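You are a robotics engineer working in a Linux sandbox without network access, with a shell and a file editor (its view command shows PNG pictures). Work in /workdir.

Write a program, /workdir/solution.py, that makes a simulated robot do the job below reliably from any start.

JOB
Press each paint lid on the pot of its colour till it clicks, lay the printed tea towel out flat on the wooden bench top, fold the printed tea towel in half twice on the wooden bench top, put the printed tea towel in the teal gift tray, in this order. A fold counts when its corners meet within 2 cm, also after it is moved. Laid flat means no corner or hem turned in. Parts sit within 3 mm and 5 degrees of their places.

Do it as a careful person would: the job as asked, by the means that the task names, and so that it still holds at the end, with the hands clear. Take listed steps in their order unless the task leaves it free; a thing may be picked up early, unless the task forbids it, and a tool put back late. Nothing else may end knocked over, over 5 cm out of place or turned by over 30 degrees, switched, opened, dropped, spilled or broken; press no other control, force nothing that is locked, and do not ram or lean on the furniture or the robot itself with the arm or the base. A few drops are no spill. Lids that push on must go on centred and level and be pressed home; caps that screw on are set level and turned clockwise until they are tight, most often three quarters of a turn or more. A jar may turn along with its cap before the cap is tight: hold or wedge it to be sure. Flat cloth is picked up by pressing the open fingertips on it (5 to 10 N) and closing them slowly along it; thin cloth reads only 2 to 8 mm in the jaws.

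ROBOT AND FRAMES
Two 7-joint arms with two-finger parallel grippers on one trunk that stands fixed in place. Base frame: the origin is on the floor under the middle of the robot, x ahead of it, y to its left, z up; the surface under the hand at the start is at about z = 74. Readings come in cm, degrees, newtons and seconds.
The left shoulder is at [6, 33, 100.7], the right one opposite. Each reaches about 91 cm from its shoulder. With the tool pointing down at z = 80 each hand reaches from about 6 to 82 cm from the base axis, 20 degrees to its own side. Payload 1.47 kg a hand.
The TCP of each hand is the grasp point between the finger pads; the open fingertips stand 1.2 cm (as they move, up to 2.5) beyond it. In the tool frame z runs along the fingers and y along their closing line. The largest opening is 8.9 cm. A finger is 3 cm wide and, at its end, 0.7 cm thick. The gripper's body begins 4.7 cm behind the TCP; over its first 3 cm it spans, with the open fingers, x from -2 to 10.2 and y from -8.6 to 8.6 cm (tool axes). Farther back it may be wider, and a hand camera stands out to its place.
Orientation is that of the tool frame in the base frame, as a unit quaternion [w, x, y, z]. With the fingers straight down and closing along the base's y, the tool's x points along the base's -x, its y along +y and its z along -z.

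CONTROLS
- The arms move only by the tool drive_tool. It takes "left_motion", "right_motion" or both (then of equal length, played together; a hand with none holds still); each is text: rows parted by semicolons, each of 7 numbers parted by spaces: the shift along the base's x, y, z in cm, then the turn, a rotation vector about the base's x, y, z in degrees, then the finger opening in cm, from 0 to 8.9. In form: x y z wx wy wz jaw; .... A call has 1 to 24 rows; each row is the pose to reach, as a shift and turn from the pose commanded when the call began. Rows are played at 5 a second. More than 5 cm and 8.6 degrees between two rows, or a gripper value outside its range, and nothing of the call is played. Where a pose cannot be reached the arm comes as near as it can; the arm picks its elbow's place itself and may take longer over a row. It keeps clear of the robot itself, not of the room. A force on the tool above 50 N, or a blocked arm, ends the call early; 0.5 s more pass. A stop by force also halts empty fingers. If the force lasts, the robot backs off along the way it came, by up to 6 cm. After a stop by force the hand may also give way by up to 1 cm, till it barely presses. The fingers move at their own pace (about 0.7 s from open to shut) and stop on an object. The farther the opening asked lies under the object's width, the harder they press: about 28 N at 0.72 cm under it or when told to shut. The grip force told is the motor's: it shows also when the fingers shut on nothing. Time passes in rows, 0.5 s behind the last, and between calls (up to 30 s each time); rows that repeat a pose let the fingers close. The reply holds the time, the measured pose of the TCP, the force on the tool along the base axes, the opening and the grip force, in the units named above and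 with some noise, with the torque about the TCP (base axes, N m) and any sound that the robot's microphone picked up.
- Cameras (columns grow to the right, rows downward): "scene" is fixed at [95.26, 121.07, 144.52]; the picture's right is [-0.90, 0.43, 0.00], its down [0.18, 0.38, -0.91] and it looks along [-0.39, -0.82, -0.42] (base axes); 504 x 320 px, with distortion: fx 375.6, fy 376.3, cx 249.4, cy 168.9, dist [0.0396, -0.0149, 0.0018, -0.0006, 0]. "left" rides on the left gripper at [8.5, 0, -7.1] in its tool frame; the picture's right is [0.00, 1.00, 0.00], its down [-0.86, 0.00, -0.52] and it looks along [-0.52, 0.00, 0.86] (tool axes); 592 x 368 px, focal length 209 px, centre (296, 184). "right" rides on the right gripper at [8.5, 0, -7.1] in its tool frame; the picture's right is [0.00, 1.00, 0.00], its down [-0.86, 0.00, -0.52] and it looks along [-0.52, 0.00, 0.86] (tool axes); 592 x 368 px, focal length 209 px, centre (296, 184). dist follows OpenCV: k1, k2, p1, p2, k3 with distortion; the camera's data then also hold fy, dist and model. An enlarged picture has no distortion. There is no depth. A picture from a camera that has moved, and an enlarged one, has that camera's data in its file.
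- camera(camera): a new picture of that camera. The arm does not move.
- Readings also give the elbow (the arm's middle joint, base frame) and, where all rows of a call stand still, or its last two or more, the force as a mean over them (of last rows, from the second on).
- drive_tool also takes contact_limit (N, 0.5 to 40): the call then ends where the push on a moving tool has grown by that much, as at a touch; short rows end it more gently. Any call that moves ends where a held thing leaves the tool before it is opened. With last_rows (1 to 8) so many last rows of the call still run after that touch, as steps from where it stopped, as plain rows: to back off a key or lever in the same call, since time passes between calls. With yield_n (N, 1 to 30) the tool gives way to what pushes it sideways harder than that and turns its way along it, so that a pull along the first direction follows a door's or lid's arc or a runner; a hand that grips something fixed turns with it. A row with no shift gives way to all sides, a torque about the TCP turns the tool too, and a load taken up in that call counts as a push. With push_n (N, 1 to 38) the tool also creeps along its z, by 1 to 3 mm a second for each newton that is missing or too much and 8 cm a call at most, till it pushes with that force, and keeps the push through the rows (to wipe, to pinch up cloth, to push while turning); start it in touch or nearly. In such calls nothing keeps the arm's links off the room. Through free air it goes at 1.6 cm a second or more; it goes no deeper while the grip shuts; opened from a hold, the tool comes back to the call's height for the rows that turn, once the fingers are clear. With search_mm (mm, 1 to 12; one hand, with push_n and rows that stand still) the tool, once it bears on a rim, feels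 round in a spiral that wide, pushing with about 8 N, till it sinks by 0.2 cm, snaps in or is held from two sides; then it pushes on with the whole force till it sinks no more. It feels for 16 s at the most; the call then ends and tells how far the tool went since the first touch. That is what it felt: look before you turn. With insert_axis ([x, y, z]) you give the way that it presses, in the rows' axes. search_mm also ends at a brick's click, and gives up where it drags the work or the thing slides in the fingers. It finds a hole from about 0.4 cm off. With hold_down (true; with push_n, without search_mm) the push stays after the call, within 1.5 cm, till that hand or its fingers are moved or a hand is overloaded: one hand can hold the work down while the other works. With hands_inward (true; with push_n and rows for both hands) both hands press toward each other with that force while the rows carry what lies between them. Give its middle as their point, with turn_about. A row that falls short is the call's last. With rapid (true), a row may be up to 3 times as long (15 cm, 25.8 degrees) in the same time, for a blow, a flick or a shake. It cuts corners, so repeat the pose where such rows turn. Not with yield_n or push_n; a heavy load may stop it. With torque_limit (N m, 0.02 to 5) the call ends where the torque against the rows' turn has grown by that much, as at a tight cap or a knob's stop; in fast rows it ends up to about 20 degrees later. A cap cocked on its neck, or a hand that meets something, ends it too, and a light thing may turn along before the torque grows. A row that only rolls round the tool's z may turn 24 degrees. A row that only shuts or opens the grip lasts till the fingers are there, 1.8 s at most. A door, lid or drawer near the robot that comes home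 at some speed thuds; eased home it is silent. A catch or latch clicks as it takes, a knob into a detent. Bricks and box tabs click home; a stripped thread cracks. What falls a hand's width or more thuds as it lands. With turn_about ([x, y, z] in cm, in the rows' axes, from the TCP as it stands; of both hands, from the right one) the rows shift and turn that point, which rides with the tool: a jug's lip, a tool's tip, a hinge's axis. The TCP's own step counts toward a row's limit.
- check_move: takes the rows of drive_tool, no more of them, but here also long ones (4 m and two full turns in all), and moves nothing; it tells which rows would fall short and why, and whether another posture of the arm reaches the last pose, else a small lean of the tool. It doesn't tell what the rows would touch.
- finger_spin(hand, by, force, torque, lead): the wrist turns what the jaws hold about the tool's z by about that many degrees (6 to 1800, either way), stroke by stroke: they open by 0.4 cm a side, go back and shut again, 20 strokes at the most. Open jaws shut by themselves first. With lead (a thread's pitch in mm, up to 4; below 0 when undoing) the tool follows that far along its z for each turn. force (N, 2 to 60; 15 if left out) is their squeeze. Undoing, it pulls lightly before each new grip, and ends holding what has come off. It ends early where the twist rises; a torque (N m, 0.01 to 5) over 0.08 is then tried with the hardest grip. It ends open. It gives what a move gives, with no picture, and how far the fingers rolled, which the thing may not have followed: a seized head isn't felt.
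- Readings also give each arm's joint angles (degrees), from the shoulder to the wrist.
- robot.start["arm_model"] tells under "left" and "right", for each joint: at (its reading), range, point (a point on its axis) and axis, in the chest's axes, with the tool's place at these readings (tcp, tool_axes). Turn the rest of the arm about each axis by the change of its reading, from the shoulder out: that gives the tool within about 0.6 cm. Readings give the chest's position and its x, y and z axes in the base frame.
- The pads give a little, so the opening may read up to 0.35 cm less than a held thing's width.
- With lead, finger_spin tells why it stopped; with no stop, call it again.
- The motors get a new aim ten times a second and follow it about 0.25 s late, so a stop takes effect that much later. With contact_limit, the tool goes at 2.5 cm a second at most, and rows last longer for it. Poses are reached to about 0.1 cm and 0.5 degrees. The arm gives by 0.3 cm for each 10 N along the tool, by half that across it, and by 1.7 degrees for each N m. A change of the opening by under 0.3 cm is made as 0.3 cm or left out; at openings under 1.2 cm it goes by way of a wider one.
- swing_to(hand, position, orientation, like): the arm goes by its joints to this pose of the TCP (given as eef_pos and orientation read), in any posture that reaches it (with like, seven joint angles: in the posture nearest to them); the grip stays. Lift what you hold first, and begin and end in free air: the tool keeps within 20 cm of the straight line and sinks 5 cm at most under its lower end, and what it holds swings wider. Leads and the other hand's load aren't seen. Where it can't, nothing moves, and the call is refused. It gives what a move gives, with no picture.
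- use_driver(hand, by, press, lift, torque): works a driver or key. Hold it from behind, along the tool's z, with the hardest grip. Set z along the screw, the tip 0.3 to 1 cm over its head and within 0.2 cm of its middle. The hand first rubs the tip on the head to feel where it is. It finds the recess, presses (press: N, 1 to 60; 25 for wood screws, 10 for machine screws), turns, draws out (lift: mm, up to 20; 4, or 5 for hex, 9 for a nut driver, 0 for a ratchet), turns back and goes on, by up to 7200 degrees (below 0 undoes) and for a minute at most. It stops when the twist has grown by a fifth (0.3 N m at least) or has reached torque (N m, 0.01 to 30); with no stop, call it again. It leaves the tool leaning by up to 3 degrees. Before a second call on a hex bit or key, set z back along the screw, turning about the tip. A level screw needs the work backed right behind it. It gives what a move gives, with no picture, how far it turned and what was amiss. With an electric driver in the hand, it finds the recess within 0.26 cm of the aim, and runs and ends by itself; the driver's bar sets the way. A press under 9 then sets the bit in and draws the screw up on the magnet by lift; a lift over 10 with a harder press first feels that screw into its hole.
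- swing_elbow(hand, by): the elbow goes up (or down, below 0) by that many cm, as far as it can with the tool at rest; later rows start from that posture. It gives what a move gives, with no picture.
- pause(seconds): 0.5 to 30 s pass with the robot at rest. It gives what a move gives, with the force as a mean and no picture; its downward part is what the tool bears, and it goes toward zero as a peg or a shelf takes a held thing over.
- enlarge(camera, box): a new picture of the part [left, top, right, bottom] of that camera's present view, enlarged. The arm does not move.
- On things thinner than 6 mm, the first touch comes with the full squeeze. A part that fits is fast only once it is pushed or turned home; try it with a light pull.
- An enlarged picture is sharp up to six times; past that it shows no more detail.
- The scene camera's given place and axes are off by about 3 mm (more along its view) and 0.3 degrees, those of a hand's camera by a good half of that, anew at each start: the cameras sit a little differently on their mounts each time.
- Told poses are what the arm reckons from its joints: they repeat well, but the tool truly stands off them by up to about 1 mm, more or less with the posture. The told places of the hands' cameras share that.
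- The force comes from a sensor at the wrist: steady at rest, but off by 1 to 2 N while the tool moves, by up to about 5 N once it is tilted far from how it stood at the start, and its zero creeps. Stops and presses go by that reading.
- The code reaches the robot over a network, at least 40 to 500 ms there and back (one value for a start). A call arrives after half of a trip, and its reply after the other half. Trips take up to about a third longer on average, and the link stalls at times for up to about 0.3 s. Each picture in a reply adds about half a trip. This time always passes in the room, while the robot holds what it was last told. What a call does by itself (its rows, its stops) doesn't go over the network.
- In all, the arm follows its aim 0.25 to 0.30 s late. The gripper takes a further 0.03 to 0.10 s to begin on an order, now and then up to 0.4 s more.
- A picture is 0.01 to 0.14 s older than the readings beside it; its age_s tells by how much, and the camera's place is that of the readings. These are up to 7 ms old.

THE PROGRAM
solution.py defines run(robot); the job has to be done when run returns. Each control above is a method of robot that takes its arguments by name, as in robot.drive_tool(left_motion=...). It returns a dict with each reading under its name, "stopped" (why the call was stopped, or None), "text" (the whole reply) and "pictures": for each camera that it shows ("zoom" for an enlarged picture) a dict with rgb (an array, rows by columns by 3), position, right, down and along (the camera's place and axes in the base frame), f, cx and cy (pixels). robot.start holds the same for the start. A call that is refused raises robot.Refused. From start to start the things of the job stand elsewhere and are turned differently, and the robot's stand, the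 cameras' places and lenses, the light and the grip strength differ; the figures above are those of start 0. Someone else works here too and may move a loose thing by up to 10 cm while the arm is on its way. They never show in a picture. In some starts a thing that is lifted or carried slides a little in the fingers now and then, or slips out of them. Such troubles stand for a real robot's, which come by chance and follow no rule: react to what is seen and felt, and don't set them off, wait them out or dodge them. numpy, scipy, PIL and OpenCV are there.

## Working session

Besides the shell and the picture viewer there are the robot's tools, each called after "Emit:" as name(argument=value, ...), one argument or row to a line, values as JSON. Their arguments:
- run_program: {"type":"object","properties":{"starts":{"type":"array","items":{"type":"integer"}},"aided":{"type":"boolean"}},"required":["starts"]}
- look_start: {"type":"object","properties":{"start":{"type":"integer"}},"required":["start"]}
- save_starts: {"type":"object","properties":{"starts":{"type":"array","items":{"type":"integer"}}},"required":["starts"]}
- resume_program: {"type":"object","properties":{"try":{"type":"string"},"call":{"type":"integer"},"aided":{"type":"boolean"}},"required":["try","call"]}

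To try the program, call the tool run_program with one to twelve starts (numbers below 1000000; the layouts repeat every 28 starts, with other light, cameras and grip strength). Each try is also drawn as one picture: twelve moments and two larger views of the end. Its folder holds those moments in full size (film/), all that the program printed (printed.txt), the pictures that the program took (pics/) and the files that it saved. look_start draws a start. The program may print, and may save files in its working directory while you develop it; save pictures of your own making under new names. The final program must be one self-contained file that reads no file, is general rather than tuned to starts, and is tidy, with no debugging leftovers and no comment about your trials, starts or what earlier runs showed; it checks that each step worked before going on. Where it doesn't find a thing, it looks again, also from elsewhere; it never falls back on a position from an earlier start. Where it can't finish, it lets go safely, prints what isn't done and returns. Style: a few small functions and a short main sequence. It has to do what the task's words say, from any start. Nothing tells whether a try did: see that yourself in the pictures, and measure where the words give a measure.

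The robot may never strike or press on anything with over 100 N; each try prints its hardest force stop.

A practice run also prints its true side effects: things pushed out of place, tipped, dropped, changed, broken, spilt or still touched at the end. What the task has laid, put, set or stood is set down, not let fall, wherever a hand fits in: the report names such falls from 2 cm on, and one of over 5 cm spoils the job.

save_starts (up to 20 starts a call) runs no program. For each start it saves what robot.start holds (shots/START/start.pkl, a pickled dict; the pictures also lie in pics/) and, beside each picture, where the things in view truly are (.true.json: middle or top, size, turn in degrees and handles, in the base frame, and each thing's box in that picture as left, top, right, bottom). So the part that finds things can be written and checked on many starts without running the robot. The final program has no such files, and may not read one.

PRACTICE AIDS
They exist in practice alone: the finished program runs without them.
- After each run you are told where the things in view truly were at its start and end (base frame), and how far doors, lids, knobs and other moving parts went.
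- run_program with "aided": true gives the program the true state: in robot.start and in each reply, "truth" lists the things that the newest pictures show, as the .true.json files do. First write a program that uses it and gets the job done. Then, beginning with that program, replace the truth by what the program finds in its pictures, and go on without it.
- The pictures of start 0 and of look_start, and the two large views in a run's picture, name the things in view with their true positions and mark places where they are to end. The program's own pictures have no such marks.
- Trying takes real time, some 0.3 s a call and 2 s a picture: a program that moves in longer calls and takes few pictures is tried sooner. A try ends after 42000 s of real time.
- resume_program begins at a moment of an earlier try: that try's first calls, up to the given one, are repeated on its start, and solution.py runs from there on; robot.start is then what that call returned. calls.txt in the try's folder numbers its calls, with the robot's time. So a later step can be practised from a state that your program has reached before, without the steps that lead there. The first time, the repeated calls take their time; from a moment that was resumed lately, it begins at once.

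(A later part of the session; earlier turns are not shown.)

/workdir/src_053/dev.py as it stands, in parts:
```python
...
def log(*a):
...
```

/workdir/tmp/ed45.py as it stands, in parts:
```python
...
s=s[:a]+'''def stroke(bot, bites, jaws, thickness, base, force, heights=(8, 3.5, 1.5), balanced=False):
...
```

```bash
cd /workdir; for s in 616 618 619 622 623 625 626 627 631 634 635 639; do echo "== $s"; grep -E "^(SETBACK|FORCED|SEATED False|LIDS|EXC|Traceback|RELAX)|stopped|RIMFIT orange" runs/054_start$s/log.txt | cut -c1-230; done
```

```text
== 616
FORCED FLIP
#34 [69] t=66.5  r n=14 [46.84, -5.72, 73.79, 180.0, 0.0, 0.0] F[0.4, -0.3, 0.5] w5.36 j7=40 | {'contact_limit': 3.5} stopped in row 14 (right hand): the force on the tool changed by as much as was asked; the commanded pose now li
#45 [85] t=80.1  r n=11 [57.74, -38.42, 78.17, 180.46, 0.23, 0.34] F[-0.2, 0.0, 0.1] w4.03 j7=-6 | {'contact_limit': 3} stopped in row 5 (right hand): the force on the tool changed by as much as was asked; the commanded pose now l
SEATED False [-0.03, -0.04, 0.73, -1.03, 0.46, -0.23]
#55 [138] t=119.5  l n=21 [46.7, -5.41, 74.4, 180.23, -0.23, -0.0] F[0.1, 0.1, 0.0] w4.03 j7=75 | {'contact_limit': 5} stopped in row 21 (left hand): the force on the tool changed by as much as was asked; the commanded pose now li
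RELAX left [102.8, -40.0, -61.5, 85.2, -37.3, 111.8, 32.0]
#81 [175] t=160.0  r n=9 [57.82, -38.41, 78.71, 179.66, -0.0, -0.34] F[0.2, 0.2, 0.5] w0.00 j7=-3 | {'contact_limit': 4} stopped in row 9 (right hand): the force on the tool changed by as much as was asked; the commanded pose now 
#107 [213] t=195.1  r n=9 [57.53, -43.8, 78.69, 180.11, 0.23, 0.11] F[0.3, 0.3, 0.3] w0.00 j7=-13 | {'contact_limit': 4} stopped in row 9 (right hand): the force on the tool changed by as much as was asked; the commanded pose now 
#125 [242] t=219.4  r n=10 [57.85, -49.23, 78.07, 180.0, 0.0, 0.0] F[0.5, 0.3, -0.1] w4.03 j7=-19 | {'contact_limit': 3} stopped in row 9 (right hand): the force on the tool changed by as much as was asked; the commanded pose now 
#131 [283] t=244.2  r n=9 [56.84, -49.32, 78.69, 180.46, 0.12, -0.11] F[0.6, 0.4, 0.1] w0.00 j7=-20 | {'contact_limit': 4} stopped in row 9 (right hand): the force on the tool changed by as much as was asked; the commanded pose no
RIMFIT orange [62.87, -44.03, 78.24, 0.0, 0.0] 0.7799999713897705 orange
#153 [316] t=271.8  r n=11 [63.02, -43.87, 77.97, 180.11, -0.11, -0.0] F[0.4, 0.4, 0.0] w4.00 j7=-12 | {'contact_limit': 3} stopped in row 11 (right hand): the force on the tool changed by as much as was asked; the commanded pose 
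#158 [322] t=278.3  r n=9 [63.07, -43.88, 78.7, 179.77, 0.23, 0.11] F[0.3, 0.2, 0.2] w0.00 j7=-12 | {'contact_limit': 4} stopped in row 9 (right hand): the force on the tool changed by as much as was asked; the commanded pose now 
#178 [351] t=302.4  r n=11 [63.39, -38.49, 78.29, 180.11, 0.0, 0.0] F[0.5, 0.5, -0.4] w4.00 j7=-6 | {'contact_limit': 3} stopped in row 10 (right hand): the force on the tool changed by as much as was asked; the commanded pose now
#184 [393] t=326.6  r n=9 [63.32, -38.49, 78.7, 179.89, -0.34, -0.11] F[0.0, 0.2, 0.6] w0.00 j7=-6 | {'contact_limit': 4} stopped in row 9 (right hand): the force on the tool changed by as much as was asked; the commanded pose now
#193 [405] t=338.1  r n=14 [31.46, -46.01, 74.66, 180.57, 0.46, 0.0] F[0.0, 0.6, 0.8] w5.41 j7=-23 | {'contact_limit': 3.5} stopped in row 14 (right hand): the force on the tool changed by as much as was asked; the commanded pose 
SETBACK black the lid sits askew in the fingers
#200 [423] t=351.5  r n=21 [46.87, -5.49, 74.49, 180.23, 0.0, -0.11] F[0.2, 0.3, -0.3] w4.00 j7=37 | {'contact_limit': 5} stopped in row 21 (right hand): the force on the tool changed by as much as was asked; the commanded pose no
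#219 [454] t=377.9  r n=9 [62.43, -49.42, 78.71, 179.77, 0.11, -0.46] F[0.2, 0.1, 0.5] w0.00 j7=-18 | {'contact_limit': 4} stopped in row 9 (right hand): the force on the tool changed by as much as was asked; the commanded pose no
LIDS set() 461.59
== 618
#10 [25] t=30.0  r n=14 [26.01, -60.26, 74.62, 180.46, -0.11, -0.0] F[-0.1, -0.1, 1.0] w5.39 j7=-54 | {'contact_limit': 3.5} stopped in row 14 (right hand): the force on the tool changed by as much as was asked; the commanded pose
SETBACK red the lid sits askew in the fingers
#17 [46] t=46.4  r n=21 [41.82, -19.73, 74.58, 179.77, 0.12, 0.23] F[-0.1, 0.1, 0.3] w4.00 j7=23 | {'contact_limit': 5} stopped in row 21 (right hand): the force on the tool changed by as much as was asked; the commanded pose now 
#31 [73] t=70.3  r n=10 [52.74, -53.4, 78.36, 179.89, -0.11, 0.0] F[-0.1, 0.0, 0.2] w3.97 j7=-25 | {'contact_limit': 3} stopped in row 8 (right hand): the force on the tool changed by as much as was asked; the commanded pose now l
#37 [112] t=97.1  r n=9 [52.02, -52.96, 78.66, 180.11, -0.34, -0.23] F[0.1, 0.1, 0.6] w0.00 j7=-24 | {'contact_limit': 4} stopped in row 9 (right hand): the force on the tool changed by as much as was asked; the commanded pose now
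#64 [155] t=136.9  r n=9 [52.45, -58.74, 78.65, 179.89, 0.0, 0.0] F[0.0, 0.1, 1.1] w0.00 j7=-32 | {'contact_limit': 4} stopped in row 9 (right hand): the force on the tool changed by as much as was asked; the commanded pose now li
FORCED FLIP
#85 [206] t=181.8  l n=21 [41.7, -19.8, 74.26, 179.89, -0.0, -0.23] F[-0.2, -0.2, 0.2] w4.00 j7=50 | {'contact_limit': 5} stopped in row 21 (left hand): the force on the tool changed by as much as was asked; the commanded pose now
#105 [242] t=217.9  r n=11 [52.61, -64.1, 78.52, 179.54, 0.23, 0.11] F[0.0, 0.2, 0.6] w3.97 j7=-31 | {'contact_limit': 3} stopped in row 7 (right hand): the force on the tool changed by as much as was asked; the commanded pose now
SEATED False [-0.16, -0.22, 0.67, -0.92, -0.0, -0.34]
#115 [309] t=261.3  l n=21 [41.64, -19.68, 74.2, 179.66, -0.11, 0.34] F[-0.1, -0.2, 0.4] w3.97 j7=37 | {'contact_limit': 5} stopped in row 21 (left hand): the force on the tool changed by as much as was asked; the commanded pose n
#124 [324] t=281.4  r n=14 [41.59, -19.65, 73.76, 179.89, 0.0, 0.0] F[0.3, 0.3, 0.5] w5.37 j7=35 | {'contact_limit': 3.5} stopped in row 14 (right hand): the force on the tool changed by as much as was asked; the commanded pose no
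#137 [351] t=304.3  r n=9 [52.32, -64.1, 78.67, 179.66, 0.0, 0.0] F[0.3, 0.1, 1.0] w0.00 j7=-23 | {'contact_limit': 4} stopped in row 9 (right hand): the force on the tool changed by as much as was asked; the commanded pose now li
RIMFIT orange [57.65, -58.56, 78.16, 0.0, 0.0] 0.7099999785423279 orange
#161 [388] t=340.2  r n=9 [57.8, -58.64, 78.67, 179.77, 0.0, 0.11] F[0.4, 0.1, 0.9] w0.00 j7=-14 | {'contact_limit': 4} stopped in row 9 (right hand): the force on the tool changed by as much as was asked; the commanded pose now l
#182 [428] t=376.2  r n=9 [57.61, -53.17, 78.67, 179.66, 0.11, -0.11] F[0.5, 0.3, 0.8] w0.00 j7=-5 | {'contact_limit': 4} stopped in row 9 (right hand): the force on the tool changed by as much as was asked; the commanded pose now
#207 [473] t=417.0  r n=9 [57.84, -64.04, 78.67, 181.15, -0.11, -0.0] F[0.3, 0.4, 1.0] w0.00 j7=-17 | {'contact_limit': 4} stopped in row 9 (right hand): the force on the tool changed by as much as was asked; the commanded pose no
LIDS set() 481.19
== 619
#9 [18] t=20.5  r n=14 [35.5, -66.05, 73.8, 180.23, 0.11, 0.0] F[-0.4, 0.2, 0.6] w5.40 j7=-75 | {'contact_limit': 3.5} stopped in row 14 (right hand): the force on the tool changed by as much as was asked; the commanded pose now l
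#22 [40] t=41.1  r n=9 [52.66, -43.48, 78.72, 180.34, -0.0, 0.11] F[-0.1, -0.2, 1.0] w0.00 j7=-34 | {'contact_limit': 4} stopped in row 9 (right hand): the force on the tool changed by as much as was asked; the commanded pose now 
#46 [78] t=76.1  r n=9 [52.56, -48.77, 78.68, 180.34, 0.11, 0.0] F[-0.2, 0.1, 0.9] w0.00 j7=22 | {'contact_limit': 4} stopped in row 9 (right hand): the force on the tool changed by as much as was asked; the commanded pose now lie
#71 [114] t=110.5  r n=9 [52.7, -54.15, 78.7, 180.0, 0.23, -0.34] F[0.1, 0.0, 0.6] w0.00 j7=16 | {'contact_limit': 4} stopped in row 9 (right hand): the force on the tool changed by as much as was asked; the commanded pose now lie
RIMFIT orange [57.95, -48.62, 78.11, 0.0, 0.0] 0.699999988079071 black
FORCED FLIP
#94 [169] t=158.3  l n=21 [42.19, -9.26, 74.21, 179.77, -0.12, -0.46] F[0.4, 0.0, 1.2] w4.04 j7=51 | {'contact_limit': 5} stopped in row 21 (left hand): the force on the tool changed by as much as was asked; the commanded pose now
#103 [182] t=174.6  r n=14 [41.76, -9.1, 73.79, 180.0, 0.0, 0.11] F[0.0, -0.3, 0.6] w5.44 j7=26 | {'contact_limit': 3.5} stopped in row 13 (right hand): the force on the tool changed by as much as was asked; the commanded pose now
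SETBACK orange the fingers did not get the lid
RIMFIT orange [57.94, -48.6, 78.13, 0.0, 0.0] 0.699999988079071 black
#122 [213] t=206.2  r n=10 [57.92, -48.71, 78.5, 180.0, 0.11, 0.11] F[-0.4, 0.2, 0.3] w4.04 j7=-34 | {'contact_limit': 3} stopped in row 5 (right hand): the force on the tool changed by as much as was asked; the commanded pose now
SEATED False [0.07, -0.25, 0.77, -0.92, 0.34, -0.0]
#141 [283] t=266.8  r n=14 [42.56, -9.27, 73.77, 179.89, 0.11, -0.0] F[0.1, 0.3, 0.4] w5.44 j7=42 | {'contact_limit': 3.5} stopped in row 14 (right hand): the force on the tool changed by as much as was asked; the commanded pose n
RIMFIT orange [57.91, -48.64, 78.06, 0.0, 0.0] 0.800000011920929 orange
#157 [308] t=290.2  r n=9 [58.17, -48.86, 78.72, 180.46, -0.23, -0.23] F[0.0, 0.4, 0.7] w0.00 j7=-16 | {'contact_limit': 4} stopped in row 9 (right hand): the force on the tool changed by as much as was asked; the commanded pose n
#166 [323] t=305.4  r n=14 [31.58, -43.74, 74.66, 149.98, -0.03, -0.11] F[-0.1, -0.2, 0.4] w5.36 j7=6 | {'contact_limit': 3.5} stopped in row 14 (right hand): the force on the tool changed by as much as was asked; the commanded po
#175 [340] t=318.4  r n=11 [57.89, -43.41, 78.17, 180.11, 0.34, 0.23] F[-0.5, 0.3, 0.0] w4.00 j7=-8 | {'contact_limit': 3} stopped in row 7 (right hand): the force on the tool changed by as much as was asked; the commanded pose no
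#181 [381] t=343.6  r n=9 [57.33, -43.41, 78.73, 179.31, 0.11, -0.23] F[-0.2, 0.1, 0.6] w0.00 j7=-8 | {'contact_limit': 4} stopped in row 9 (right hand): the force on the tool changed by as much as was asked; the commanded pose no
#192 [398] t=358.9  r n=14 [35.23, -26.64, 73.78, 179.89, 0.11, -0.11] F[-0.4, -0.5, 1.7] w5.40 j7=9 | {'contact_limit': 3.5} stopped in row 14 (right hand): the force on the tool changed by as much as was asked; the commanded pos
#204 [419] t=378.0  r n=9 [57.74, -54.24, 78.71, 180.34, 0.0, 0.0] F[0.1, 0.1, 0.8] w0.00 j7=-23 | {'contact_limit': 4} stopped in row 9 (right hand): the force on the tool changed by as much as was asked; the commanded pose now l
LIDS set() 430.21
== 622
#22 [36] t=36.9  r n=9 [62.6, -38.82, 78.58, 180.23, -0.11, 0.11] F[0.2, -0.2, 0.2] w0.00 j7=-24 | {'contact_limit': 4} stopped in row 9 (right hand): the force on the tool changed by as much as was asked; the commanded pose now l
#31 [49] t=49.6  r n=14 [38.8, -56.97, 73.71, 180.34, -0.23, -0.34] F[0.4, -0.3, 0.5] w5.40 j7=-56 | {'contact_limit': 3.5} stopped in row 14 (right hand): the force on the tool changed by as much as was asked; the commanded pose 
#46 [73] t=70.6  r n=9 [62.46, -44.16, 78.59, 179.54, 0.23, -0.12] F[0.0, -0.6, 0.7] w0.00 j7=-29 | {'contact_limit': 4} stopped in row 9 (right hand): the force on the tool changed by as much as was asked; the commanded pose now 
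FORCED FLIP
#79 [131] t=126.3  r n=14 [50.72, 0.68, 73.66, 179.77, -0.11, 0.0] F[0.0, -0.7, 0.9] w5.45 j7=37 | {'contact_limit': 3.5} stopped in row 14 (right hand): the force on the tool changed by as much as was asked; the commanded pose no
#90 [148] t=140.5  r n=11 [62.71, -33.28, 78.06, 179.66, 0.11, -0.0] F[0.2, -0.1, 0.6] w4.04 j7=-3 | {'contact_limit': 3} stopped in row 11 (right hand): the force on the tool changed by as much as was asked; the commanded pose no
#95 [154] t=147.1  r n=9 [62.74, -33.3, 79.27, 179.66, 0.0, 0.0] F[0.2, -0.4, 1.4] w0.00 j7=-3 | {'contact_limit': 4} stopped in row 8 (right hand): the force on the tool changed by as much as was asked; the commanded pose now lie
#102 [162] t=153.5  r n=1 [62.74, -33.34, 78.43, 179.66, 0.23, -0.0] F[-0.6, -0.7, 2.4] w0.00 j7=-3 |  stopped in row 1 (right hand): the force on the tool passed its limit at 79 N (the readings are from after the stop); the comma
#117 [183] t=173.1  r n=13 [61.88, -33.32, 78.02, 177.25, -0.23, 0.01] F[0.0, 0.5, 0.0] w5.40 j7=0 | {'contact_limit': 3.5} stopped in row 13 (right hand): the force on the tool changed by as much as was asked; the commanded pose 
#125 [194] t=182.6  r n=10 [62.56, -33.34, 78.49, 179.77, -0.0, -0.11] F[0.2, -0.3, 0.3] w4.04 j7=-2 | {'contact_limit': 3} stopped in row 8 (right hand): the force on the tool changed by as much as was asked; the commanded pose n
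#131 [226] t=206.8  r n=9 [62.24, -33.16, 79.24, 180.0, 0.0, -0.23] F[0.1, 0.4, 1.5] w0.00 j7=-1 | {'contact_limit': 4} stopped in row 8 (right hand): the force on the tool changed by as much as was asked; the commanded pose now l
#157 [263] t=238.2  r n=10 [62.85, -33.33, 78.44, 179.66, 0.0, 0.11] F[0.5, -0.3, 0.5] w3.92 j7=-1 | {'contact_limit': 3} stopped in row 9 (right hand): the force on the tool changed by as much as was asked; the commanded pose now
#185 [329] t=291.6  r n=10 [62.46, -33.36, 78.72, 179.66, 0.23, 0.34] F[-0.5, 0.2, 0.7] w4.04 j7=-1 | {'contact_limit': 3} stopped in row 6 (right hand): the force on the tool changed by as much as was asked; the commanded pose no
SEATED False [0.04, -0.18, 0.72, -0.8, 0.35, 0.34]
#215 [415] t=366.0  r n=10 [62.62, -33.35, 78.01, 180.0, 0.0, -0.23] F[0.0, -0.6, -0.1] w4.04 j7=16 | {'contact_limit': 3} stopped in row 10 (right hand): the force on the tool changed by as much as was asked; the commanded pose n
#220 [421] t=373.0  r n=9 [62.64, -33.24, 78.61, 180.0, 0.11, -0.23] F[0.1, 0.1, 1.0] w0.00 j7=15 | {'contact_limit': 4} stopped in row 9 (right hand): the force on the tool changed by as much as was asked; the commanded pose now 
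RIMFIT orange [67.97, -38.6, 78.23, 0.0, 0.0] 0.7599999904632568 black
#251 [469] t=418.6  r n=14 [36.16, -49.35, 73.71, 180.0, -0.23, 0.11] F[0.2, 0.1, 0.3] w5.40 j7=-22 | {'contact_limit': 3.5} stopped in row 14 (right hand): the force on the tool changed by as much as was asked; the commanded pose
#263 [488] t=436.2  r n=9 [67.97, -33.32, 78.6, 180.34, -0.0, 0.23] F[-0.2, 0.4, 0.7] w0.00 j7=19 | {'contact_limit': 4} stopped in row 9 (right hand): the force on the tool changed by as much as was asked; the commanded pose now 
#290 [526] t=470.4  r n=9 [68.02, -44.14, 78.6, 180.46, -0.11, -0.0] F[-0.3, 0.1, 0.5] w0.00 j7=8 | {'contact_limit': 4} stopped in row 9 (right hand): the force on the tool changed by as much as was asked; the commanded pose now 
LIDS set() 533.61
== 623
#21 [43] t=44.5  r n=11 [57.79, -58.43, 78.74, 180.0, 0.11, 0.0] F[0.3, 0.7, 0.0] w3.99 j7=-42 | {'contact_limit': 3} stopped in row 9 (right hand): the force on the tool changed by as much as was asked; the commanded pose now lie
#22 [48] t=47.8  r n=2 [57.75, -58.42, 78.19, 179.77, 0.12, 0.34] F[0.9, 1.0, 0.9] w3.99 j7=-42 | {'push_n': 6, 'search_mm': 2.5} stopped in row 2 (right hand): it sank and bears again, or is held from two sides; the commanded pos
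#27 [56] t=55.4  r n=9 [57.77, -58.43, 78.64, 179.77, -0.23, -0.11] F[0.5, 0.2, 0.5] w0.00 j7=-41 | {'contact_limit': 4} stopped in row 9 (right hand): the force on the tool changed by as much as was asked; the commanded pose now 
< truncated lines 90-238 >
...mit': 3} stopped in row 11 (right hand): the force on the tool changed by as much as was asked; the commanded pose n
#290 [603] t=544.7  r n=9 [62.56, -33.38, 79.41, 180.0, 0.11, 0.0] F[-0.7, -0.3, 0.5] w0.00 j7=7 | {'contact_limit': 4} stopped in row 8 (right hand): the force on the tool changed by as much as was asked; the commanded pose now l
#298 [614] t=552.3  r n=1 [62.61, -33.45, 78.57, 180.0, 0.11, 0.0] F[-1.5, -0.3, 3.4] w0.00 j7=8 |  stopped in row 1 (right hand): the force on the tool passed its limit at 91 N (the readings are from after the stop); the commande
RIMFIT orange [62.38, -33.18, 78.16, 0.0, 0.0] 0.7699999809265137 orange
#324 [655] t=587.7  r n=10 [62.73, -33.1, 78.67, 179.77, -0.34, 0.23] F[-0.8, -0.2, -0.1] w3.92 j7=6 | {'contact_limit': 3} stopped in row 10 (right hand): the force on the tool changed by as much as was asked; the commanded pose 
RIMFIT orange [62.08, -33.61, 78.19, 0.0, 0.0] 0.800000011920929 orange
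RIMFIT orange [61.69, -33.04, 78.25, 0.0, 0.0] 0.7900000214576721 orange
#386 [745] t=669.3  r n=11 [61.95, -33.17, 77.62, 180.92, -0.12, 0.11] F[-0.5, -0.4, -0.2] w3.96 j7=5 | {'contact_limit': 3} stopped in row 8 (right hand): the force on the tool changed by as much as was asked; the commanded pose 
#392 [781] t=694.2  r n=9 [61.76, -33.56, 78.59, 180.8, 0.23, 0.12] F[-0.5, -0.4, 0.4] w0.00 j7=4 | {'contact_limit': 4} stopped in row 9 (right hand): the force on the tool changed by as much as was asked; the commanded pose now 
#417 [821] t=727.6  r n=10 [61.74, -27.73, 77.91, 184.01, -0.0, 0.11] F[-0.5, -0.5, -0.3] w3.96 j7=11 | {'contact_limit': 3} stopped in row 10 (right hand): the force on the tool changed by as much as was asked; the commanded pose
#422 [828] t=734.8  r n=9 [61.81, -27.75, 78.73, 184.01, -0.0, 0.11] F[-0.3, -0.5, 0.3] w0.00 j7=10 | {'contact_limit': 4} stopped in row 9 (right hand): the force on the tool changed by as much as was asked; the commanded pose no
#434 [845] t=751.7  r n=14 [29.04, -29.84, 73.8, 169.56, 0.1, -0.12] F[-0.5, -0.8, 0.1] w5.40 j7=3 | {'contact_limit': 3.5} stopped in row 14 (right hand): the force on the tool changed by as much as was asked; the commanded pose 
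#445 [862] t=766.9  r n=10 [61.62, -38.6, 78.29, 184.59, -0.22, -0.24] F[-0.2, -0.9, 0.2] w4.05 j7=-1 | {'contact_limit': 3} stopped in row 7 (right hand): the force on the tool changed by as much as was asked; the commanded pose 
#451 [902] t=791.6  r n=9 [61.44, -38.53, 78.75, 183.09, -0.12, 0.11] F[-0.3, -0.4, 0.1] w0.00 j7=-1 | {'contact_limit': 4} stopped in row 9 (right hand): the force on the tool changed by as much as was asked; the commanded pose n
LIDS {'orange'} 909.43
== 634
#27 [46] t=47.9  r n=9 [62.72, -58.45, 78.75, 180.0, -0.34, 0.0] F[0.2, 0.4, 0.9] w0.00 j7=-29 | {'contact_limit': 4} stopped in row 9 (right hand): the force on the tool changed by as much as was asked; the commanded pose now lie
#48 [79] t=72.4  r n=11 [62.63, -63.79, 77.9, 179.89, -0.11, -0.11] F[0.2, 0.1, 1.0] w4.00 j7=-33 | {'contact_limit': 3} stopped in row 11 (right hand): the force on the tool changed by as much as was asked; the commanded pose now
#53 [84] t=79.0  r n=9 [62.61, -63.78, 78.74, 179.89, -0.0, -0.11] F[0.4, 0.1, 0.5] w0.00 j7=-33 | {'contact_limit': 4} stopped in row 9 (right hand): the force on the tool changed by as much as was asked; the commanded pose now l
SETBACK green the lid sits askew in the fingers
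#70 [116] t=107.1  r n=21 [51.95, -23.26, 74.3, 180.0, 0.0, 0.23] F[0.0, -0.4, 0.4] w4.04 j7=13 | {'contact_limit': 5} stopped in row 21 (right hand): the force on the tool changed by as much as was asked; the commanded pose now l
FORCED FLIP
#109 [192] t=176.6  r n=10 [62.4, -69.13, 78.74, 180.46, -0.23, 0.11] F[0.2, -0.2, 0.5] w4.04 j7=-28 | {'contact_limit': 3} stopped in row 5 (right hand): the force on the tool changed by as much as was asked; the commanded pose n
SEATED False [-0.13, -0.21, 0.76, -1.15, 0.23, -0.23]
RELAX left [120.9, 12.5, -120.7, 86.7, 11.0, 99.4, 1.5]
#136 [282] t=255.3  r n=11 [62.77, -69.07, 77.85, 180.0, -0.23, -0.34] F[0.2, -0.8, 0.9] w4.04 j7=-12 | {'contact_limit': 3} stopped in row 11 (right hand): the force on the tool changed by as much as was asked; the commanded pose
#141 [288] t=262.1  r n=9 [62.84, -69.06, 78.68, 180.0, 0.11, 0.11] F[0.1, -0.1, 1.0] w0.00 j7=-13 | {'contact_limit': 4} stopped in row 9 (right hand): the force on the tool changed by as much as was asked; the commanded pose now
#166 [323] t=296.3  r n=9 [67.96, -58.36, 78.69, 179.66, 0.23, -0.34] F[-0.2, 0.2, 0.6] w0.00 j7=-2 | {'contact_limit': 4} stopped in row 9 (right hand): the force on the tool changed by as much as was asked; the commanded pose no
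RIMFIT orange [68.04, -63.5, 78.28, 0.0, 0.0] 0.7900000214576721 orange
#192 [362] t=331.4  r n=9 [68.06, -63.73, 78.71, 179.89, -0.11, 0.0] F[-0.3, 0.0, 1.0] w0.00 j7=-10 | {'contact_limit': 4} stopped in row 9 (right hand): the force on the tool changed by as much as was asked; the commanded pose no
#212 [393] t=356.5  r n=11 [68.18, -69.18, 78.63, 179.43, -0.0, -0.23] F[0.0, 0.3, 0.3] w4.00 j7=-20 | {'contact_limit': 3} stopped in row 10 (right hand): the force on the tool changed by as much as was asked; the commanded pose 
#213 [398] t=359.0  r n=2 [68.14, -69.16, 78.08, 179.54, 0.23, 0.23] F[0.9, 0.7, 0.2] w4.00 j7=-20 | {'push_n': 6, 'search_mm': 2.5} stopped in row 2 (right hand): it sank and bears again, or is held from two sides; the commanded 
#218 [404] t=365.5  r n=9 [68.15, -69.21, 78.76, 179.43, 1.83, -1.04] F[-0.1, 0.1, 1.7] w0.00 j7=-17 | {'contact_limit': 4} stopped in row 9 (right hand): the force on the tool changed by as much as was asked; the commanded pose n
LIDS set() 411.28
== 635
#25 [45] t=50.5  r n=9 [62.85, -53.33, 78.64, 179.89, -0.11, -0.23] F[0.2, -0.2, 0.2] w0.00 j7=-29 | {'contact_limit': 4} stopped in row 9 (right hand): the force on the tool changed by as much as was asked; the commanded pose now
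SETBACK yellow the fingers did not get the lid
#59 [97] t=101.2  r n=9 [62.64, -58.79, 78.64, 179.89, 0.23, -0.0] F[0.5, -0.1, 0.7] w0.00 j7=-35 | {'contact_limit': 4} stopped in row 9 (right hand): the force on the tool changed by as much as was asked; the commanded pose now 
#86 [140] t=139.8  r n=9 [62.65, -64.19, 78.65, 179.89, -0.11, -0.11] F[0.4, -0.3, 0.4] w0.00 j7=-39 | {'contact_limit': 4} stopped in row 9 (right hand): the force on the tool changed by as much as was asked; the commanded pose n
RIMFIT orange [68.03, -58.76, 78.55, 0.0, 0.0] 0.6899999976158142 red
RIMFIT orange [68.04, -58.76, 78.54, 0.0, 0.0] 0.6800000071525574 orange
FORCED FLIP
#122 [212] t=208.8  r n=14 [51.24, -17.6, 73.72, 180.0, -0.23, -0.11] F[0.2, -0.2, -0.1] w5.44 j7=28 | {'contact_limit': 3.5} stopped in row 14 (right hand): the force on the tool changed by as much as was asked; the commanded pos
RIMFIT orange [68.07, -58.75, 78.53, 0.0, 0.0] 0.75 orange
SETBACK orange the lid sits askew in the fingers
RIMFIT orange [68.04, -58.76, 78.51, 0.0, 0.0] 0.8199999928474426 orange
#146 [258] t=251.3  r n=11 [68.0, -58.72, 78.98, 180.11, -0.0, 0.11] F[0.6, 0.2, 0.0] w3.96 j7=-19 | {'contact_limit': 3} stopped in row 6 (right hand): the force on the tool changed by as much as was asked; the commanded pose now
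SEATED False [0.09, -0.32, 0.75, -1.15, 0.34, -0.12]
RELAX left [119.5, 13.3, -120.0, 86.9, 11.8, 99.7, 0.7]
RIMFIT orange [68.05, -58.76, 78.52, 0.0, 0.0] 0.8299999833106995 orange
#178 [356] t=334.4  r n=9 [67.91, -58.71, 78.66, 180.0, 0.23, -0.23] F[0.4, 0.4, 0.4] w0.00 j7=-5 | {'contact_limit': 4} stopped in row 9 (right hand): the force on the tool changed by as much as was asked; the commanded pose now 
#198 [389] t=363.9  r n=11 [67.97, -53.45, 78.72, 179.77, 0.11, 0.11] F[1.6, 1.3, 1.0] w4.00 j7=0 | {'contact_limit': 3} stopped in row 7 (right hand): the force on the tool changed by as much as was asked; the commanded pose now 
#199 [396] t=369.0  r n=2 [67.87, -53.5, 78.19, 179.77, -0.12, -0.46] F[0.8, 0.1, 1.8] w4.00 j7=0 | {'push_n': 6, 'search_mm': 2.5} stopped in row 2 (right hand): it sank and bears again, or is held from two sides; the commanded p
#223 [438] t=406.4  r n=10 [68.01, -64.33, 78.21, 179.89, 0.11, -0.0] F[0.4, 0.1, 1.1] w4.00 j7=-12 | {'contact_limit': 3} stopped in row 10 (right hand): the force on the tool changed by as much as was asked; the commanded pose n
#228 [445] t=413.9  r n=9 [67.96, -64.27, 78.68, 179.89, 0.11, -0.0] F[0.1, -0.1, 0.6] w0.00 j7=-12 | {'contact_limit': 4} stopped in row 9 (right hand): the force on the tool changed by as much as was asked; the commanded pose no
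LIDS set() 456.59
== 639
#9 [18] t=19.5  r n=14 [34.06, -30.43, 73.75, 180.11, 0.34, 0.11] F[0.1, 0.0, 0.8] w5.41 j7=6 | {'contact_limit': 3.5} stopped in row 14 (right hand): the force on the tool changed by as much as was asked; the commanded pose now l
#17 [31] t=30.6  r n=11 [62.6, -33.33, 78.24, 180.23, 0.11, 0.11] F[0.0, -0.4, 0.7] w4.03 j7=-4 | {'contact_limit': 3} stopped in row 9 (right hand): the force on the tool changed by as much as was asked; the commanded pose now li
#23 [65] t=55.8  r n=9 [62.06, -33.39, 78.63, 178.28, 0.11, -0.23] F[0.0, -0.4, 1.0] w0.00 j7=-1 | {'contact_limit': 4} stopped in row 9 (right hand): the force on the tool changed by as much as was asked; the commanded pose now l
#40 [92] t=80.0  r n=10 [62.44, -38.67, 77.9, 180.11, 0.11, 0.34] F[-0.6, -0.6, 1.8] w4.03 j7=-9 | {'contact_limit': 3} stopped in row 10 (right hand): the force on the tool changed by as much as was asked; the commanded pose now 
#45 [98] t=87.2  r n=9 [62.47, -38.66, 78.63, 180.11, 0.0, 0.0] F[-0.1, -0.2, 1.2] w0.00 j7=-9 | {'contact_limit': 4} stopped in row 9 (right hand): the force on the tool changed by as much as was asked; the commanded pose now lie
#53 [110] t=99.7  r n=14 [34.85, -50.57, 73.74, 180.23, 0.0, -0.11] F[-0.6, 0.3, 0.9] w5.45 j7=-32 | {'contact_limit': 3.5} stopped in row 14 (right hand): the force on the tool changed by as much as was asked; the commanded pose 
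#64 [130] t=114.9  r n=11 [62.23, -44.05, 78.14, 180.23, -0.0, 0.23] F[-0.6, -0.5, 0.2] w3.96 j7=-15 | {'contact_limit': 3} stopped in row 9 (right hand): the force on the tool changed by as much as was asked; the commanded pose n
#65 [142] t=121.9  r n=2 [62.19, -43.97, 77.71, 179.89, 0.46, -0.34] F[0.1, 0.0, 2.1] w3.96 j7=-14 | {'push_n': 6, 'search_mm': 2.5} stopped in row 2 (right hand): it sank and bears again, or is held from two sides; the commanded 
#70 [149] t=128.8  r n=9 [62.25, -44.02, 78.64, 179.77, 0.11, -0.0] F[-0.4, 0.0, 1.3] w0.00 j7=-14 | {'contact_limit': 4} stopped in row 9 (right hand): the force on the tool changed by as much as was asked; the commanded pose now
RIMFIT orange [67.69, -38.46, 78.04, 0.0, 0.0] 0.7900000214576721 orange
SETBACK orange the lid sits askew in the fingers
#87 [178] t=153.3  r n=21 [51.26, 1.25, 75.17, 180.23, 0.11, 0.0] F[-0.2, -0.3, 0.7] w4.03 j7=38 | {'contact_limit': 5} stopped in row 20 (right hand): the force on the tool changed by as much as was asked; the commanded pose now 
RIMFIT orange [67.69, -38.53, 78.09, 0.0, 0.0] 0.8199999928474426 orange
FORCED FLIP
RIMFIT orange [67.72, -38.56, 78.11, 0.0, 0.0] 0.8399999737739563 orange
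#124 [250] t=223.3  r n=11 [68.12, -38.36, 78.5, 178.51, -0.23, 0.23] F[-0.3, -0.4, 0.6] w4.03 j7=1 | {'contact_limit': 3} stopped in row 11 (right hand): the force on the tool changed by as much as was asked; the commanded pose n
#147 [306] t=267.6  r n=14 [65.7, -40.51, 78.28, 155.4, -0.14, -0.09] F[0.0, 0.1, 1.6] w5.41 j7=19 | {'contact_limit': 3.5} stopped in row 12 (right hand): the force on the tool changed by as much as was asked; the commanded pose 
SETBACK orange the fingers did not get the lid
#155 [319] t=280.9  r n=14 [65.52, -40.89, 78.29, 238.0, 0.04, 0.16] F[0.2, -0.2, 1.2] w5.41 j7=-60 | {'contact_limit': 3.5} stopped in row 12 (right hand): the force on the tool changed by as much as was asked; the commanded pose
SETBACK orange the fingers did not get the lid
#176 [354] t=319.9  r n=14 [65.0, -40.14, 78.28, 238.05, -0.11, 0.2] F[0.4, -0.6, 1.1] w5.41 j7=-63 | {'contact_limit': 3.5} stopped in row 9 (right hand): the force on the tool changed by as much as was asked; the commanded pose 
SETBACK orange the fingers did not get the lid
#184 [366] t=332.6  r n=13 [65.16, -40.83, 78.31, 240.41, -0.1, -0.06] F[-0.5, -0.2, 1.1] w5.41 j7=-64 | {'contact_limit': 3.5} stopped in row 10 (right hand): the force on the tool changed by as much as was asked; the commanded p
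SETBACK orange the fingers did not get the lid
#198 [389] t=357.3  r n=13 [66.8, -38.42, 78.26, 94.78, -0.23, -0.25] F[-0.2, -0.7, 1.4] w5.41 j7=87 | {'contact_limit': 3.5} stopped in row 6 (right hand): the force on the tool changed by as much as was asked; the commanded pose
SETBACK orange the fingers did not get the lid
#209 [410] t=378.0  r n=17 [66.85, -41.33, 78.23, 220.86, -0.68, 0.85] F[-4.9, 2.6, 6.2] w5.51 j7=-57 | {'contact_limit': 3.5} stopped in row 2 (right hand): the force on the tool changed by as much as was asked; the commanded pos
SETBACK orange the fingers did not get the lid
#217 [422] t=391.2  r n=13 [65.8, -40.46, 78.31, 144.83, 0.22, -0.07] F[-0.4, -0.3, 0.4] w5.41 j7=16 | {'contact_limit': 3.5} stopped in row 10 (right hand): the force on the tool changed by as much as was asked; the commanded pos
SETBACK orange the fingers did not get the lid
#237 [457] t=430.4  r n=14 [66.92, -39.0, 77.55, 147.73, 0.11, -0.03] F[0.0, 0.1, 0.4] w5.35 j7=9 | {'contact_limit': 3.5} stopped in row 8 (right hand): the force on the tool changed by as much as was asked; the commanded pose no
SETBACK orange the fingers did not get the lid
#245 [467] t=441.8  r n=14 [64.87, -39.98, 78.33, 90.0, 0.08, 0.08] F[-0.2, -0.5, 1.4] w5.41 j7=61 | {'contact_limit': 3.5} stopped in row 8 (right hand): the force on the tool changed by as much as was asked; the commanded pose n
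SETBACK orange the fingers did not get the lid
#250 [475] t=450.8  r n=14 [46.57, -18.58, 73.77, 180.0, -0.11, -0.11] F[-0.1, -0.9, 0.9] w5.35 j7=4 | {'contact_limit': 3.5} stopped in row 14 (right hand): the force on the tool changed by as much as was asked; the commanded pos
#266 [498] t=471.6  r n=9 [67.7, -33.1, 78.68, 180.0, -0.11, 0.46] F[-0.2, -0.4, 1.1] w0.00 j7=-16 | {'contact_limit': 4} stopped in row 9 (right hand): the force on the tool changed by as much as was asked; the commanded pose now
#289 [533] t=500.5  r n=11 [67.52, -44.02, 78.4, 180.46, -0.34, -0.0] F[0.2, -0.5, 1.0] w3.99 j7=-28 | {'contact_limit': 3} stopped in row 9 (right hand): the force on the tool changed by as much as was asked; the commanded pose n
#295 [574] t=525.1  r n=9 [67.55, -43.26, 78.69, 180.92, -0.0, 0.11] F[0.0, -0.3, 0.9] w0.00 j7=-27 | {'contact_limit': 4} stopped in row 9 (right hand): the force on the tool changed by as much as was asked; the commanded pose no
LIDS {'orange'} 585.94
```

```bash
cd /workdir; cat > tmp/l1.py <<'E'
import re,sys,glob,ast
for d in sorted(glob.glob('/workdir/runs/%s_start*'%sys.argv[1])):
    o=[]; fl=None
    for l in open(d+'/log.txt'):
        if l.startswith('FORCED'): o.append('FLIP')
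        if l.startswith('SETBACK'): o.append('!'+l.split()[-1][:4]+l.split()[-2][:3])
        if l.startswith('INHAND'): o.append(l.split()[1][:2])
        if l.startswith('SET '): o.append('%.2f'%ast.literal_eval(l[4:])[2])
        if l.startswith('SEATED'): o.append('>%.2f%s'%(ast.literal_eval(l[l.index('['):])[2],'' if 'True' in l else 'X'))
        if 'search_mm' in l: o.append('s(%s)'%('sank' if 'sank' in l else 'drag' if 'drag' in l or 'slid' in l else 'no'))
        if "'contact_limit': 4}" in l: o.append('P%.2f'%(float(re.findall(r'\[([-\d., ]+)\]',l)[1].split(',')[2])-78))
        if 'passed its limit' in l: o.append('FORCE')
        if 'left the tool' in l: o.append('SLIP')
    print(d[-3:],' '.join(o))
E
python tmp/l1.py 054; grep -m1 INHAND runs/054_start631/log.txt
```

```text
616 re FLIP re 0.78 s(no) >0.73X re 0.09 >0.09 P0.71 ye 0.06 >0.06 P0.69 gr 0.36 s(no) >-0.16 P0.69 or -0.02 >-0.02 P0.70 bl 0.42 s(no) >-0.14 P0.70 bl !fingthe bl 0.03 >0.03 P0.71
618 re !fingthe re 0.49 s(no) >-0.05 P0.66 ye 0.09 >0.09 P0.65 gr FLIP gr 0.68 s(no) >0.67X gr -0.01 >-0.01 P0.67 or 0.07 >0.07 P0.67 bl -0.03 >-0.03 P0.67 bl 0.05 >0.05 P0.67
619 re 0.02 >0.02 P0.72 ye 0.01 >0.01 P0.68 gr -0.03 >-0.03 P0.70 or FLIP !lidthe or 0.78 s(no) >0.77X or 0.05 >0.05 P0.72 bl 0.53 s(no) >0.02 P0.73 bl -0.03 >-0.03 P0.71
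622 ye 0.04 >0.04 P0.58 gr -0.02 >-0.02 P0.59 re FLIP re 0.19 >0.19 P1.27 FORCE re 0.50 s(no) >0.49 P1.24 re 0.50 s(no) >0.51 P0.44 re 0.74 s(no) >0.72X re 0.22 >0.22 P0.61 or 0.01 >0.01 P0.60 bl -0.03 >-0.03 P0.60 bl 0.02 >0.02 P0.60
623 re 0.45 s(sank) >-0.10 P0.64 ye 0.00 >0.00 P0.67 gr 0.58 s(sank) >-0.00 P0.64 or FLIP !seenbe or 0.82 s(no) >0.79X or 0.77 s(no) >0.75X !seenbe or 0.20 >0.20 P0.72 bl 0.42 s(no) >-0.02 P0.72 bl !fingthe bl 0.40 s(no) >-0.09 P0.72
625 re 0.46 s(no) >-0.00 P0.70 ye FLIP ye 0.53 s(no) >0.54 P1.37 ye 0.83 s(no) >0.82X ye 0.49 s(no) >0.01 P0.71 gr -0.00 >-0.00 P0.67 SLIP !outsli !founnot !founnot !founnot !founnot !lidthe !founnot !founnot !founnot !founnot !founnot !founnot bl 0.54 s(no) >-0.00 P0.69 bl 0.09 >0.09 P0.68
626 re 0.46 s(sank) >-0.01 P0.70 ye 0.04 >0.04 P0.74 gr FLIP gr 0.86 s(no) >0.83X !lidthe gr 0.04 >0.04 P0.68 or 0.10 >0.10 P0.64 bl 0.04 >0.04 P0.65 bl 0.06 >0.06 P0.70
627 re !fingthe re 0.04 >0.04 P0.66 ye !fingthe ye 0.50 s(no) >-0.03 P0.67 gr 0.03 >0.03 P0.68 bl !fingthe bl FLIP bl 0.74 s(no) >0.74X bl -0.00 >-0.00 P0.71 bl 0.06 >0.06 P0.73 or 1.01 s(no) >0.65X or 0.78 s(no) >0.77X or 0.05 >0.05 P0.68
631 !lidthe re !fingthe re 0.46 s(sank) >-0.06 P0.72 ye 0.02 >0.02 P0.73 gr 0.48 s(sank) >-0.03 P0.71 or FLIP !lidthe or 0.34 >0.34 P0.62 or 0.35 s(no) >0.35 P0.59 !lidthe or 0.43 s(no) >0.44 P0.59 or 0.72 s(no) >0.70X SLIP !wasit or 0.36 s(no) >0.36 P1.41 FORCE or 0.31 >0.31 P0.57 or 0.03 >0.03 P0.57 or 0.54 s(no) >0.52 P0.59 bl 0.22 >0.22 P0.73 bl 0.58 s(no) >0.11 P0.75
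634 re -0.00 >-0.00 P0.75 ye 0.03 >0.03 P0.74 gr !fingthe gr FLIP gr 0.76 s(no) >0.76X gr 0.10 >0.10 P0.68 bl 0.00 >0.00 P0.69 or 0.08 >0.08 P0.71 bl 0.48 s(sank) >-0.07 P0.76
635 re 0.09 >0.09 P0.64 !lidthe ye 0.00 >0.00 P0.64 gr -0.01 >-0.01 P0.65 or FLIP or !fingthe or 0.76 s(no) >0.75X or 0.05 >0.05 P0.66 bl 0.63 s(sank) >0.10 P0.66 bl 0.10 >0.10 P0.68
639 re 0.50 s(no) >-0.02 P0.63 ye 0.07 >0.07 P0.63 gr 0.49 s(sank) >0.06 P0.64 or !fingthe or FLIP or 0.37 s(no) >0.36 P0.48 !lidthe !lidthe !lidthe !lidthe !lidthe !lidthe !lidthe !lidthe !lidthe bl 0.01 >0.01 P0.68 bl 0.52 s(no) >-0.00 P0.69
INHAND red [-0.19, 0.08, 1.47, 19.94, -1.4] 0.30000001192092896 {'name': 'red paint lid', 'centre': [57.7, -28.3, 88.9], 'size': [4.1, 4.1, 1.2], 'yaw': 75.0, 'tilt': 1, 'foot_top_z': [88.3, 89.6]}
```

```bash
cd /workdir; f(){ awk -v a=$2 -v b=$3 '/^#/{n=substr($1,2)+0} n>=a&&n<=b' runs/054_start$1/log.txt | sed -e "s/'size': \[[^]]*\], //; s/'name': //; s/stopped in row//" | cut -c1-${4:-170}; }; f 622 86 103; echo; f 631 288 299; echo; f 639 120 140 150
```

```text
#86 [142] t=134.9  r n=1 [62.74, -33.21, 78.86, 179.66, 0.0, 0.0] F[0.3, -0.5, 0.1] w4.04 j7=-3 |   
#87 [143] t=135.8  r n=1 [62.68, -33.34, 78.87, 179.66, 0.11, -0.0] F[0.2, -0.5, -0.2] w4.04 j7=-3 |   
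#88 [144] t=136.6  r n=1 [62.68, -33.21, 78.89, 179.66, -0.46, 0.23] F[0.3, -0.5, 0.4] w4.04 j7=-3 |   
#89 [145] t=137.5  r n=1 [62.66, -33.28, 78.9, 179.66, 0.11, -0.0] F[0.1, -0.5, 0.0] w4.04 j7=-3 |   
#90 [148] t=140.5  r n=11 [62.71, -33.28, 78.06, 179.66, 0.11, -0.0] F[0.2, -0.1, 0.6] w4.04 j7=-3 | {'contact_limit': 3}  11 (right hand): the force on the tool changed 
SET [0.02, -0.02, 0.19, 0.0, 0.11, -0.0]
SEATED True [0.02, -0.02, 0.19, 0.0, 0.11, -0.0]
#91 [149] t=141.6  r n=1 [62.7, -33.29, 78.06, 179.66, 0.0, 0.0] F[-0.1, 0.0, 0.3] w4.72 j7=-3 |   
#92 [150] t=142.6  r n=2 [62.63, -33.29, 80.56, 179.66, 0.0, 0.0] F[0.7, -0.2, 0.1] w4.72 j7=-3 |   
#93 [151] t=143.9  r n=1 [62.64, -33.28, 80.57, 179.66, 0.11, -0.0] F[0.5, -0.1, 0.1] w0.00 j7=-3 |   
#94 [151] t=144.8  r n=1 [62.67, -33.29, 80.34, 179.66, 0.0, 0.0] F[0.5, -0.3, 0.3] w0.00 j7=-3 |   
#95 [154] t=147.1  r n=9 [62.74, -33.3, 79.27, 179.66, 0.0, 0.0] F[0.2, -0.4, 1.4] w0.00 j7=-3 | {'contact_limit': 4}  8 (right hand): the force on the tool changed by as
#96 [155] t=148.0  r n=1 [62.75, -33.3, 79.23, 179.54, 0.11, -0.0] F[-0.2, -0.8, 4.9] w0.00 j7=-3 |   
#97 [156] t=148.9  r n=1 [62.77, -33.28, 79.19, 179.54, 0.11, -0.0] F[-1.4, -0.9, 8.4] w0.00 j7=-3 |   
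#98 [157] t=149.7  r n=1 [62.82, -33.29, 79.17, 179.66, 0.11, -0.0] F[-2.0, -0.4, 13.4] w0.00 j7=-3 |   
#99 [158] t=150.6  r n=1 [62.87, -33.28, 79.16, 179.66, 0.46, -0.0] F[-2.0, -0.9, 15.9] w0.00 j7=-3 |   
#100 [159] t=151.5  r n=1 [62.94, -33.28, 79.13, 179.66, 0.46, -0.0] F[-3.1, -0.1, 20.0] w0.00 j7=-3 |   
#101 [161] t=152.4  r n=1 [62.97, -33.28, 79.12, 179.66, 0.57, -0.0] F[-2.4, -0.1, 23.9] w0.00 j7=-3 |   
#102 [162] t=153.5  r n=1 [62.74, -33.34, 78.43, 179.66, 0.23, -0.0] F[-0.6, -0.7, 2.4] w0.00 j7=-3 |   1 (right hand): the force on the tool passed its limit at 79 N (th
#103 [163] t=154.4  r n=1 [62.8, -33.34, 78.39, 179.66, 0.34, -0.0] F[-1.7, -0.6, 6.8] w0.00 j7=-3 |   ['stops so far: 1, the hardest at 79 N']

#288 [600] t=541.5  r n=1 [62.47, -33.31, 80.75, 180.0, 0.11, 0.0] F[-0.5, -0.1, -0.3] w0.00 j7=7 |   
#289 [601] t=542.5  r n=1 [62.47, -33.33, 80.42, 180.0, 0.11, 0.0] F[-0.6, -0.1, -0.2] w0.00 j7=7 |   
#290 [603] t=544.7  r n=9 [62.56, -33.38, 79.41, 180.0, 0.11, 0.0] F[-0.7, -0.3, 0.5] w0.00 j7=7 | {'contact_limit': 4}  8 (right hand): the force on the tool changed by 
#291 [605] t=545.6  r n=1 [62.55, -33.35, 79.38, 180.0, 0.23, 0.0] F[-0.7, -0.6, 4.0] w0.00 j7=7 |   
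#292 [606] t=546.7  r n=1 [62.63, -33.38, 79.34, 180.0, 0.23, 0.0] F[-2.2, 0.0, 9.1] w0.00 j7=7 |   
#293 [607] t=547.6  r n=1 [62.65, -33.38, 79.33, 180.0, 0.34, -0.11] F[-2.0, -0.3, 12.2] w0.00 j7=7 |   
#294 [609] t=548.6  r n=1 [62.73, -33.4, 79.31, 180.0, 0.34, -0.11] F[-2.9, -0.8, 15.5] w0.00 j7=8 |   
#295 [610] t=549.5  r n=1 [62.78, -33.39, 79.3, 180.0, 0.46, -0.11] F[-2.1, -0.5, 19.7] w0.00 j7=8 |   
#296 [611] t=550.5  r n=1 [62.84, -33.4, 79.31, 180.0, 0.57, -0.11] F[-3.1, -0.7, 23.6] w0.00 j7=8 |   
#297 [613] t=551.4  r n=1 [62.87, -33.4, 79.29, 180.0, 0.57, -0.11] F[-4.3, 1.6, 21.6] w0.00 j7=8 |   
#298 [614] t=552.3  r n=1 [62.61, -33.45, 78.57, 180.0, 0.11, 0.0] F[-1.5, -0.3, 3.4] w0.00 j7=8 |   1 (right hand): the force on the tool passed its limit at 91 N (the r
#299 [615] t=553.3  r n=1 [62.7, -33.42, 78.54, 180.0, 0.23, 0.0] F[-2.3, -0.5, 6.6] w0.00 j7=8 |   ['stops so far: 1, the hardest at 91 N']

#120 [243] PIC 13 right [176, 115, 416, 264] [[79.6, 48.8, 74.1], [72.4, 50.7, 74.1], [74.9, 45.4, 74.8], [77.9, 48.8, 75.3]] 0.21 80.3
RIMFIT orange [67.72, -38.56, 78.11, 0.0, 0.0] 0.8399999737739563 orange
INHAND orange [-0.34, -0.21, -0.12, -7.0, 1.06] 0.6499999761581421 {'orange paint lid', 'centre': [67.7, -38.6, 85.5], 'yaw': 25.0, 'tilt': 180, 'foot
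#121 [245] t=218.7  r n=4 [68.04, -38.45, 79.19, 178.51, 0.11, -0.23] F[-0.3, -0.2, 0.4] w4.03 j7=1 |   
#122 [246] t=219.6  r n=1 [68.11, -38.31, 79.16, 178.51, -0.23, 0.23] F[-0.5, -0.2, 0.1] w4.03 j7=1 |   
#123 [247] t=220.5  r n=1 [68.04, -38.37, 79.15, 178.97, 0.23, -0.23] F[0.0, -0.2, 0.5] w4.03 j7=1 |   
#124 [250] t=223.3  r n=11 [68.12, -38.36, 78.5, 178.51, -0.23, 0.23] F[-0.3, -0.4, 0.6] w4.03 j7=1 | {'contact_limit': 3}  11 (right hand): the force
SET [0.06, -0.01, 0.37, -0.11, -0.23, 0.23]
#125 [277] t=240.6  r n=2 [68.12, -38.59, 78.49, 177.71, 0.23, 0.11] F[1.8, 0.2, 6.2] w4.03 j7=1 | {'push_n': 6, 'search_mm': 2.5}  ['the right tool w
SEATED True [0.06, -0.24, 0.36, -0.92, 0.23, 0.11]
#126 [278] t=242.1  r n=1 [68.07, -38.59, 78.48, 177.71, 0.23, -0.0] F[0.0, -0.1, 0.4] w4.65 j7=1 |   
#127 [279] t=243.2  r n=2 [67.82, -38.59, 80.58, 178.62, -0.23, 0.35] F[-0.2, 0.2, 0.0] w4.65 j7=0 |   
#128 [280] t=244.4  r n=1 [67.87, -38.61, 80.53, 178.62, -0.23, 0.35] F[0.0, -0.1, 0.2] w0.00 j7=0 |   
#129 [281] t=245.3  r n=1 [67.88, -38.6, 80.43, 178.74, 0.23, -0.0] F[-0.2, -0.2, 0.2] w0.00 j7=0 |   
#130 [283] t=247.7  r n=9 [67.82, -38.65, 78.48, 178.62, 0.11, -0.0] F[-0.7, -0.6, 1.4] w0.00 j7=0 | {'contact_limit': 4}  
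#131 [284] t=248.6  r n=1 [67.88, -38.65, 78.45, 178.74, 0.34, -0.0] F[-1.2, -0.4, 4.3] w0.00 j7=0 |   
#132 [285] t=249.5  r n=1 [67.93, -38.62, 78.43, 178.74, 0.46, -0.01] F[-1.5, -0.4, 8.0] w0.00 j7=0 |   
#133 [286] t=250.3  r n=1 [68.02, -38.63, 78.43, 178.74, 0.46, -0.01] F[-3.1, -0.5, 12.4] w0.00 j7=0 |   
#134 [288] t=251.2  r n=1 [68.09, -38.63, 78.41, 178.74, 0.8, -0.01] F[-2.1, 0.2, 15.4] w0.00 j7=0 |   
#135 [289] t=252.0  r n=1 [68.15, -38.64, 78.4, 178.74, 0.92, -0.12] F[-3.2, -0.5, 19.4] w0.00 j7=0 |   
#136 [290] t=252.9  r n=1 [68.22, -38.66, 78.41, 178.62, 1.14, -0.13] F[-2.6, -0.6, 22.6] w0.00 j7=0 |   
#137 [291] t=253.8  r n=1 [68.27, -38.67, 78.41, 178.74, 1.14, -0.13] F[-3.6, 0.0, 26.7] w0.00 j7=0 |   
#138 [293] t=254.6  r n=1 [68.31, -38.68, 78.39, 178.74, 1.37, -0.13] F[-2.1, -0.2, 28.6] w0.00 j7=0 |   
#139 [294] t=255.6  r n=1 [68.35, -38.69, 78.38, 178.74, 1.6, -0.13] F[-2.4, -0.3, 33.2] w0.00 j7=0 |   
#140 [295] t=256.4  r n=1 [68.38, -38.67, 78.39, 178.62, 1.72, -0.25] F[-2.9, -0.6, 36.0] w0.00 j7=0 |   
```

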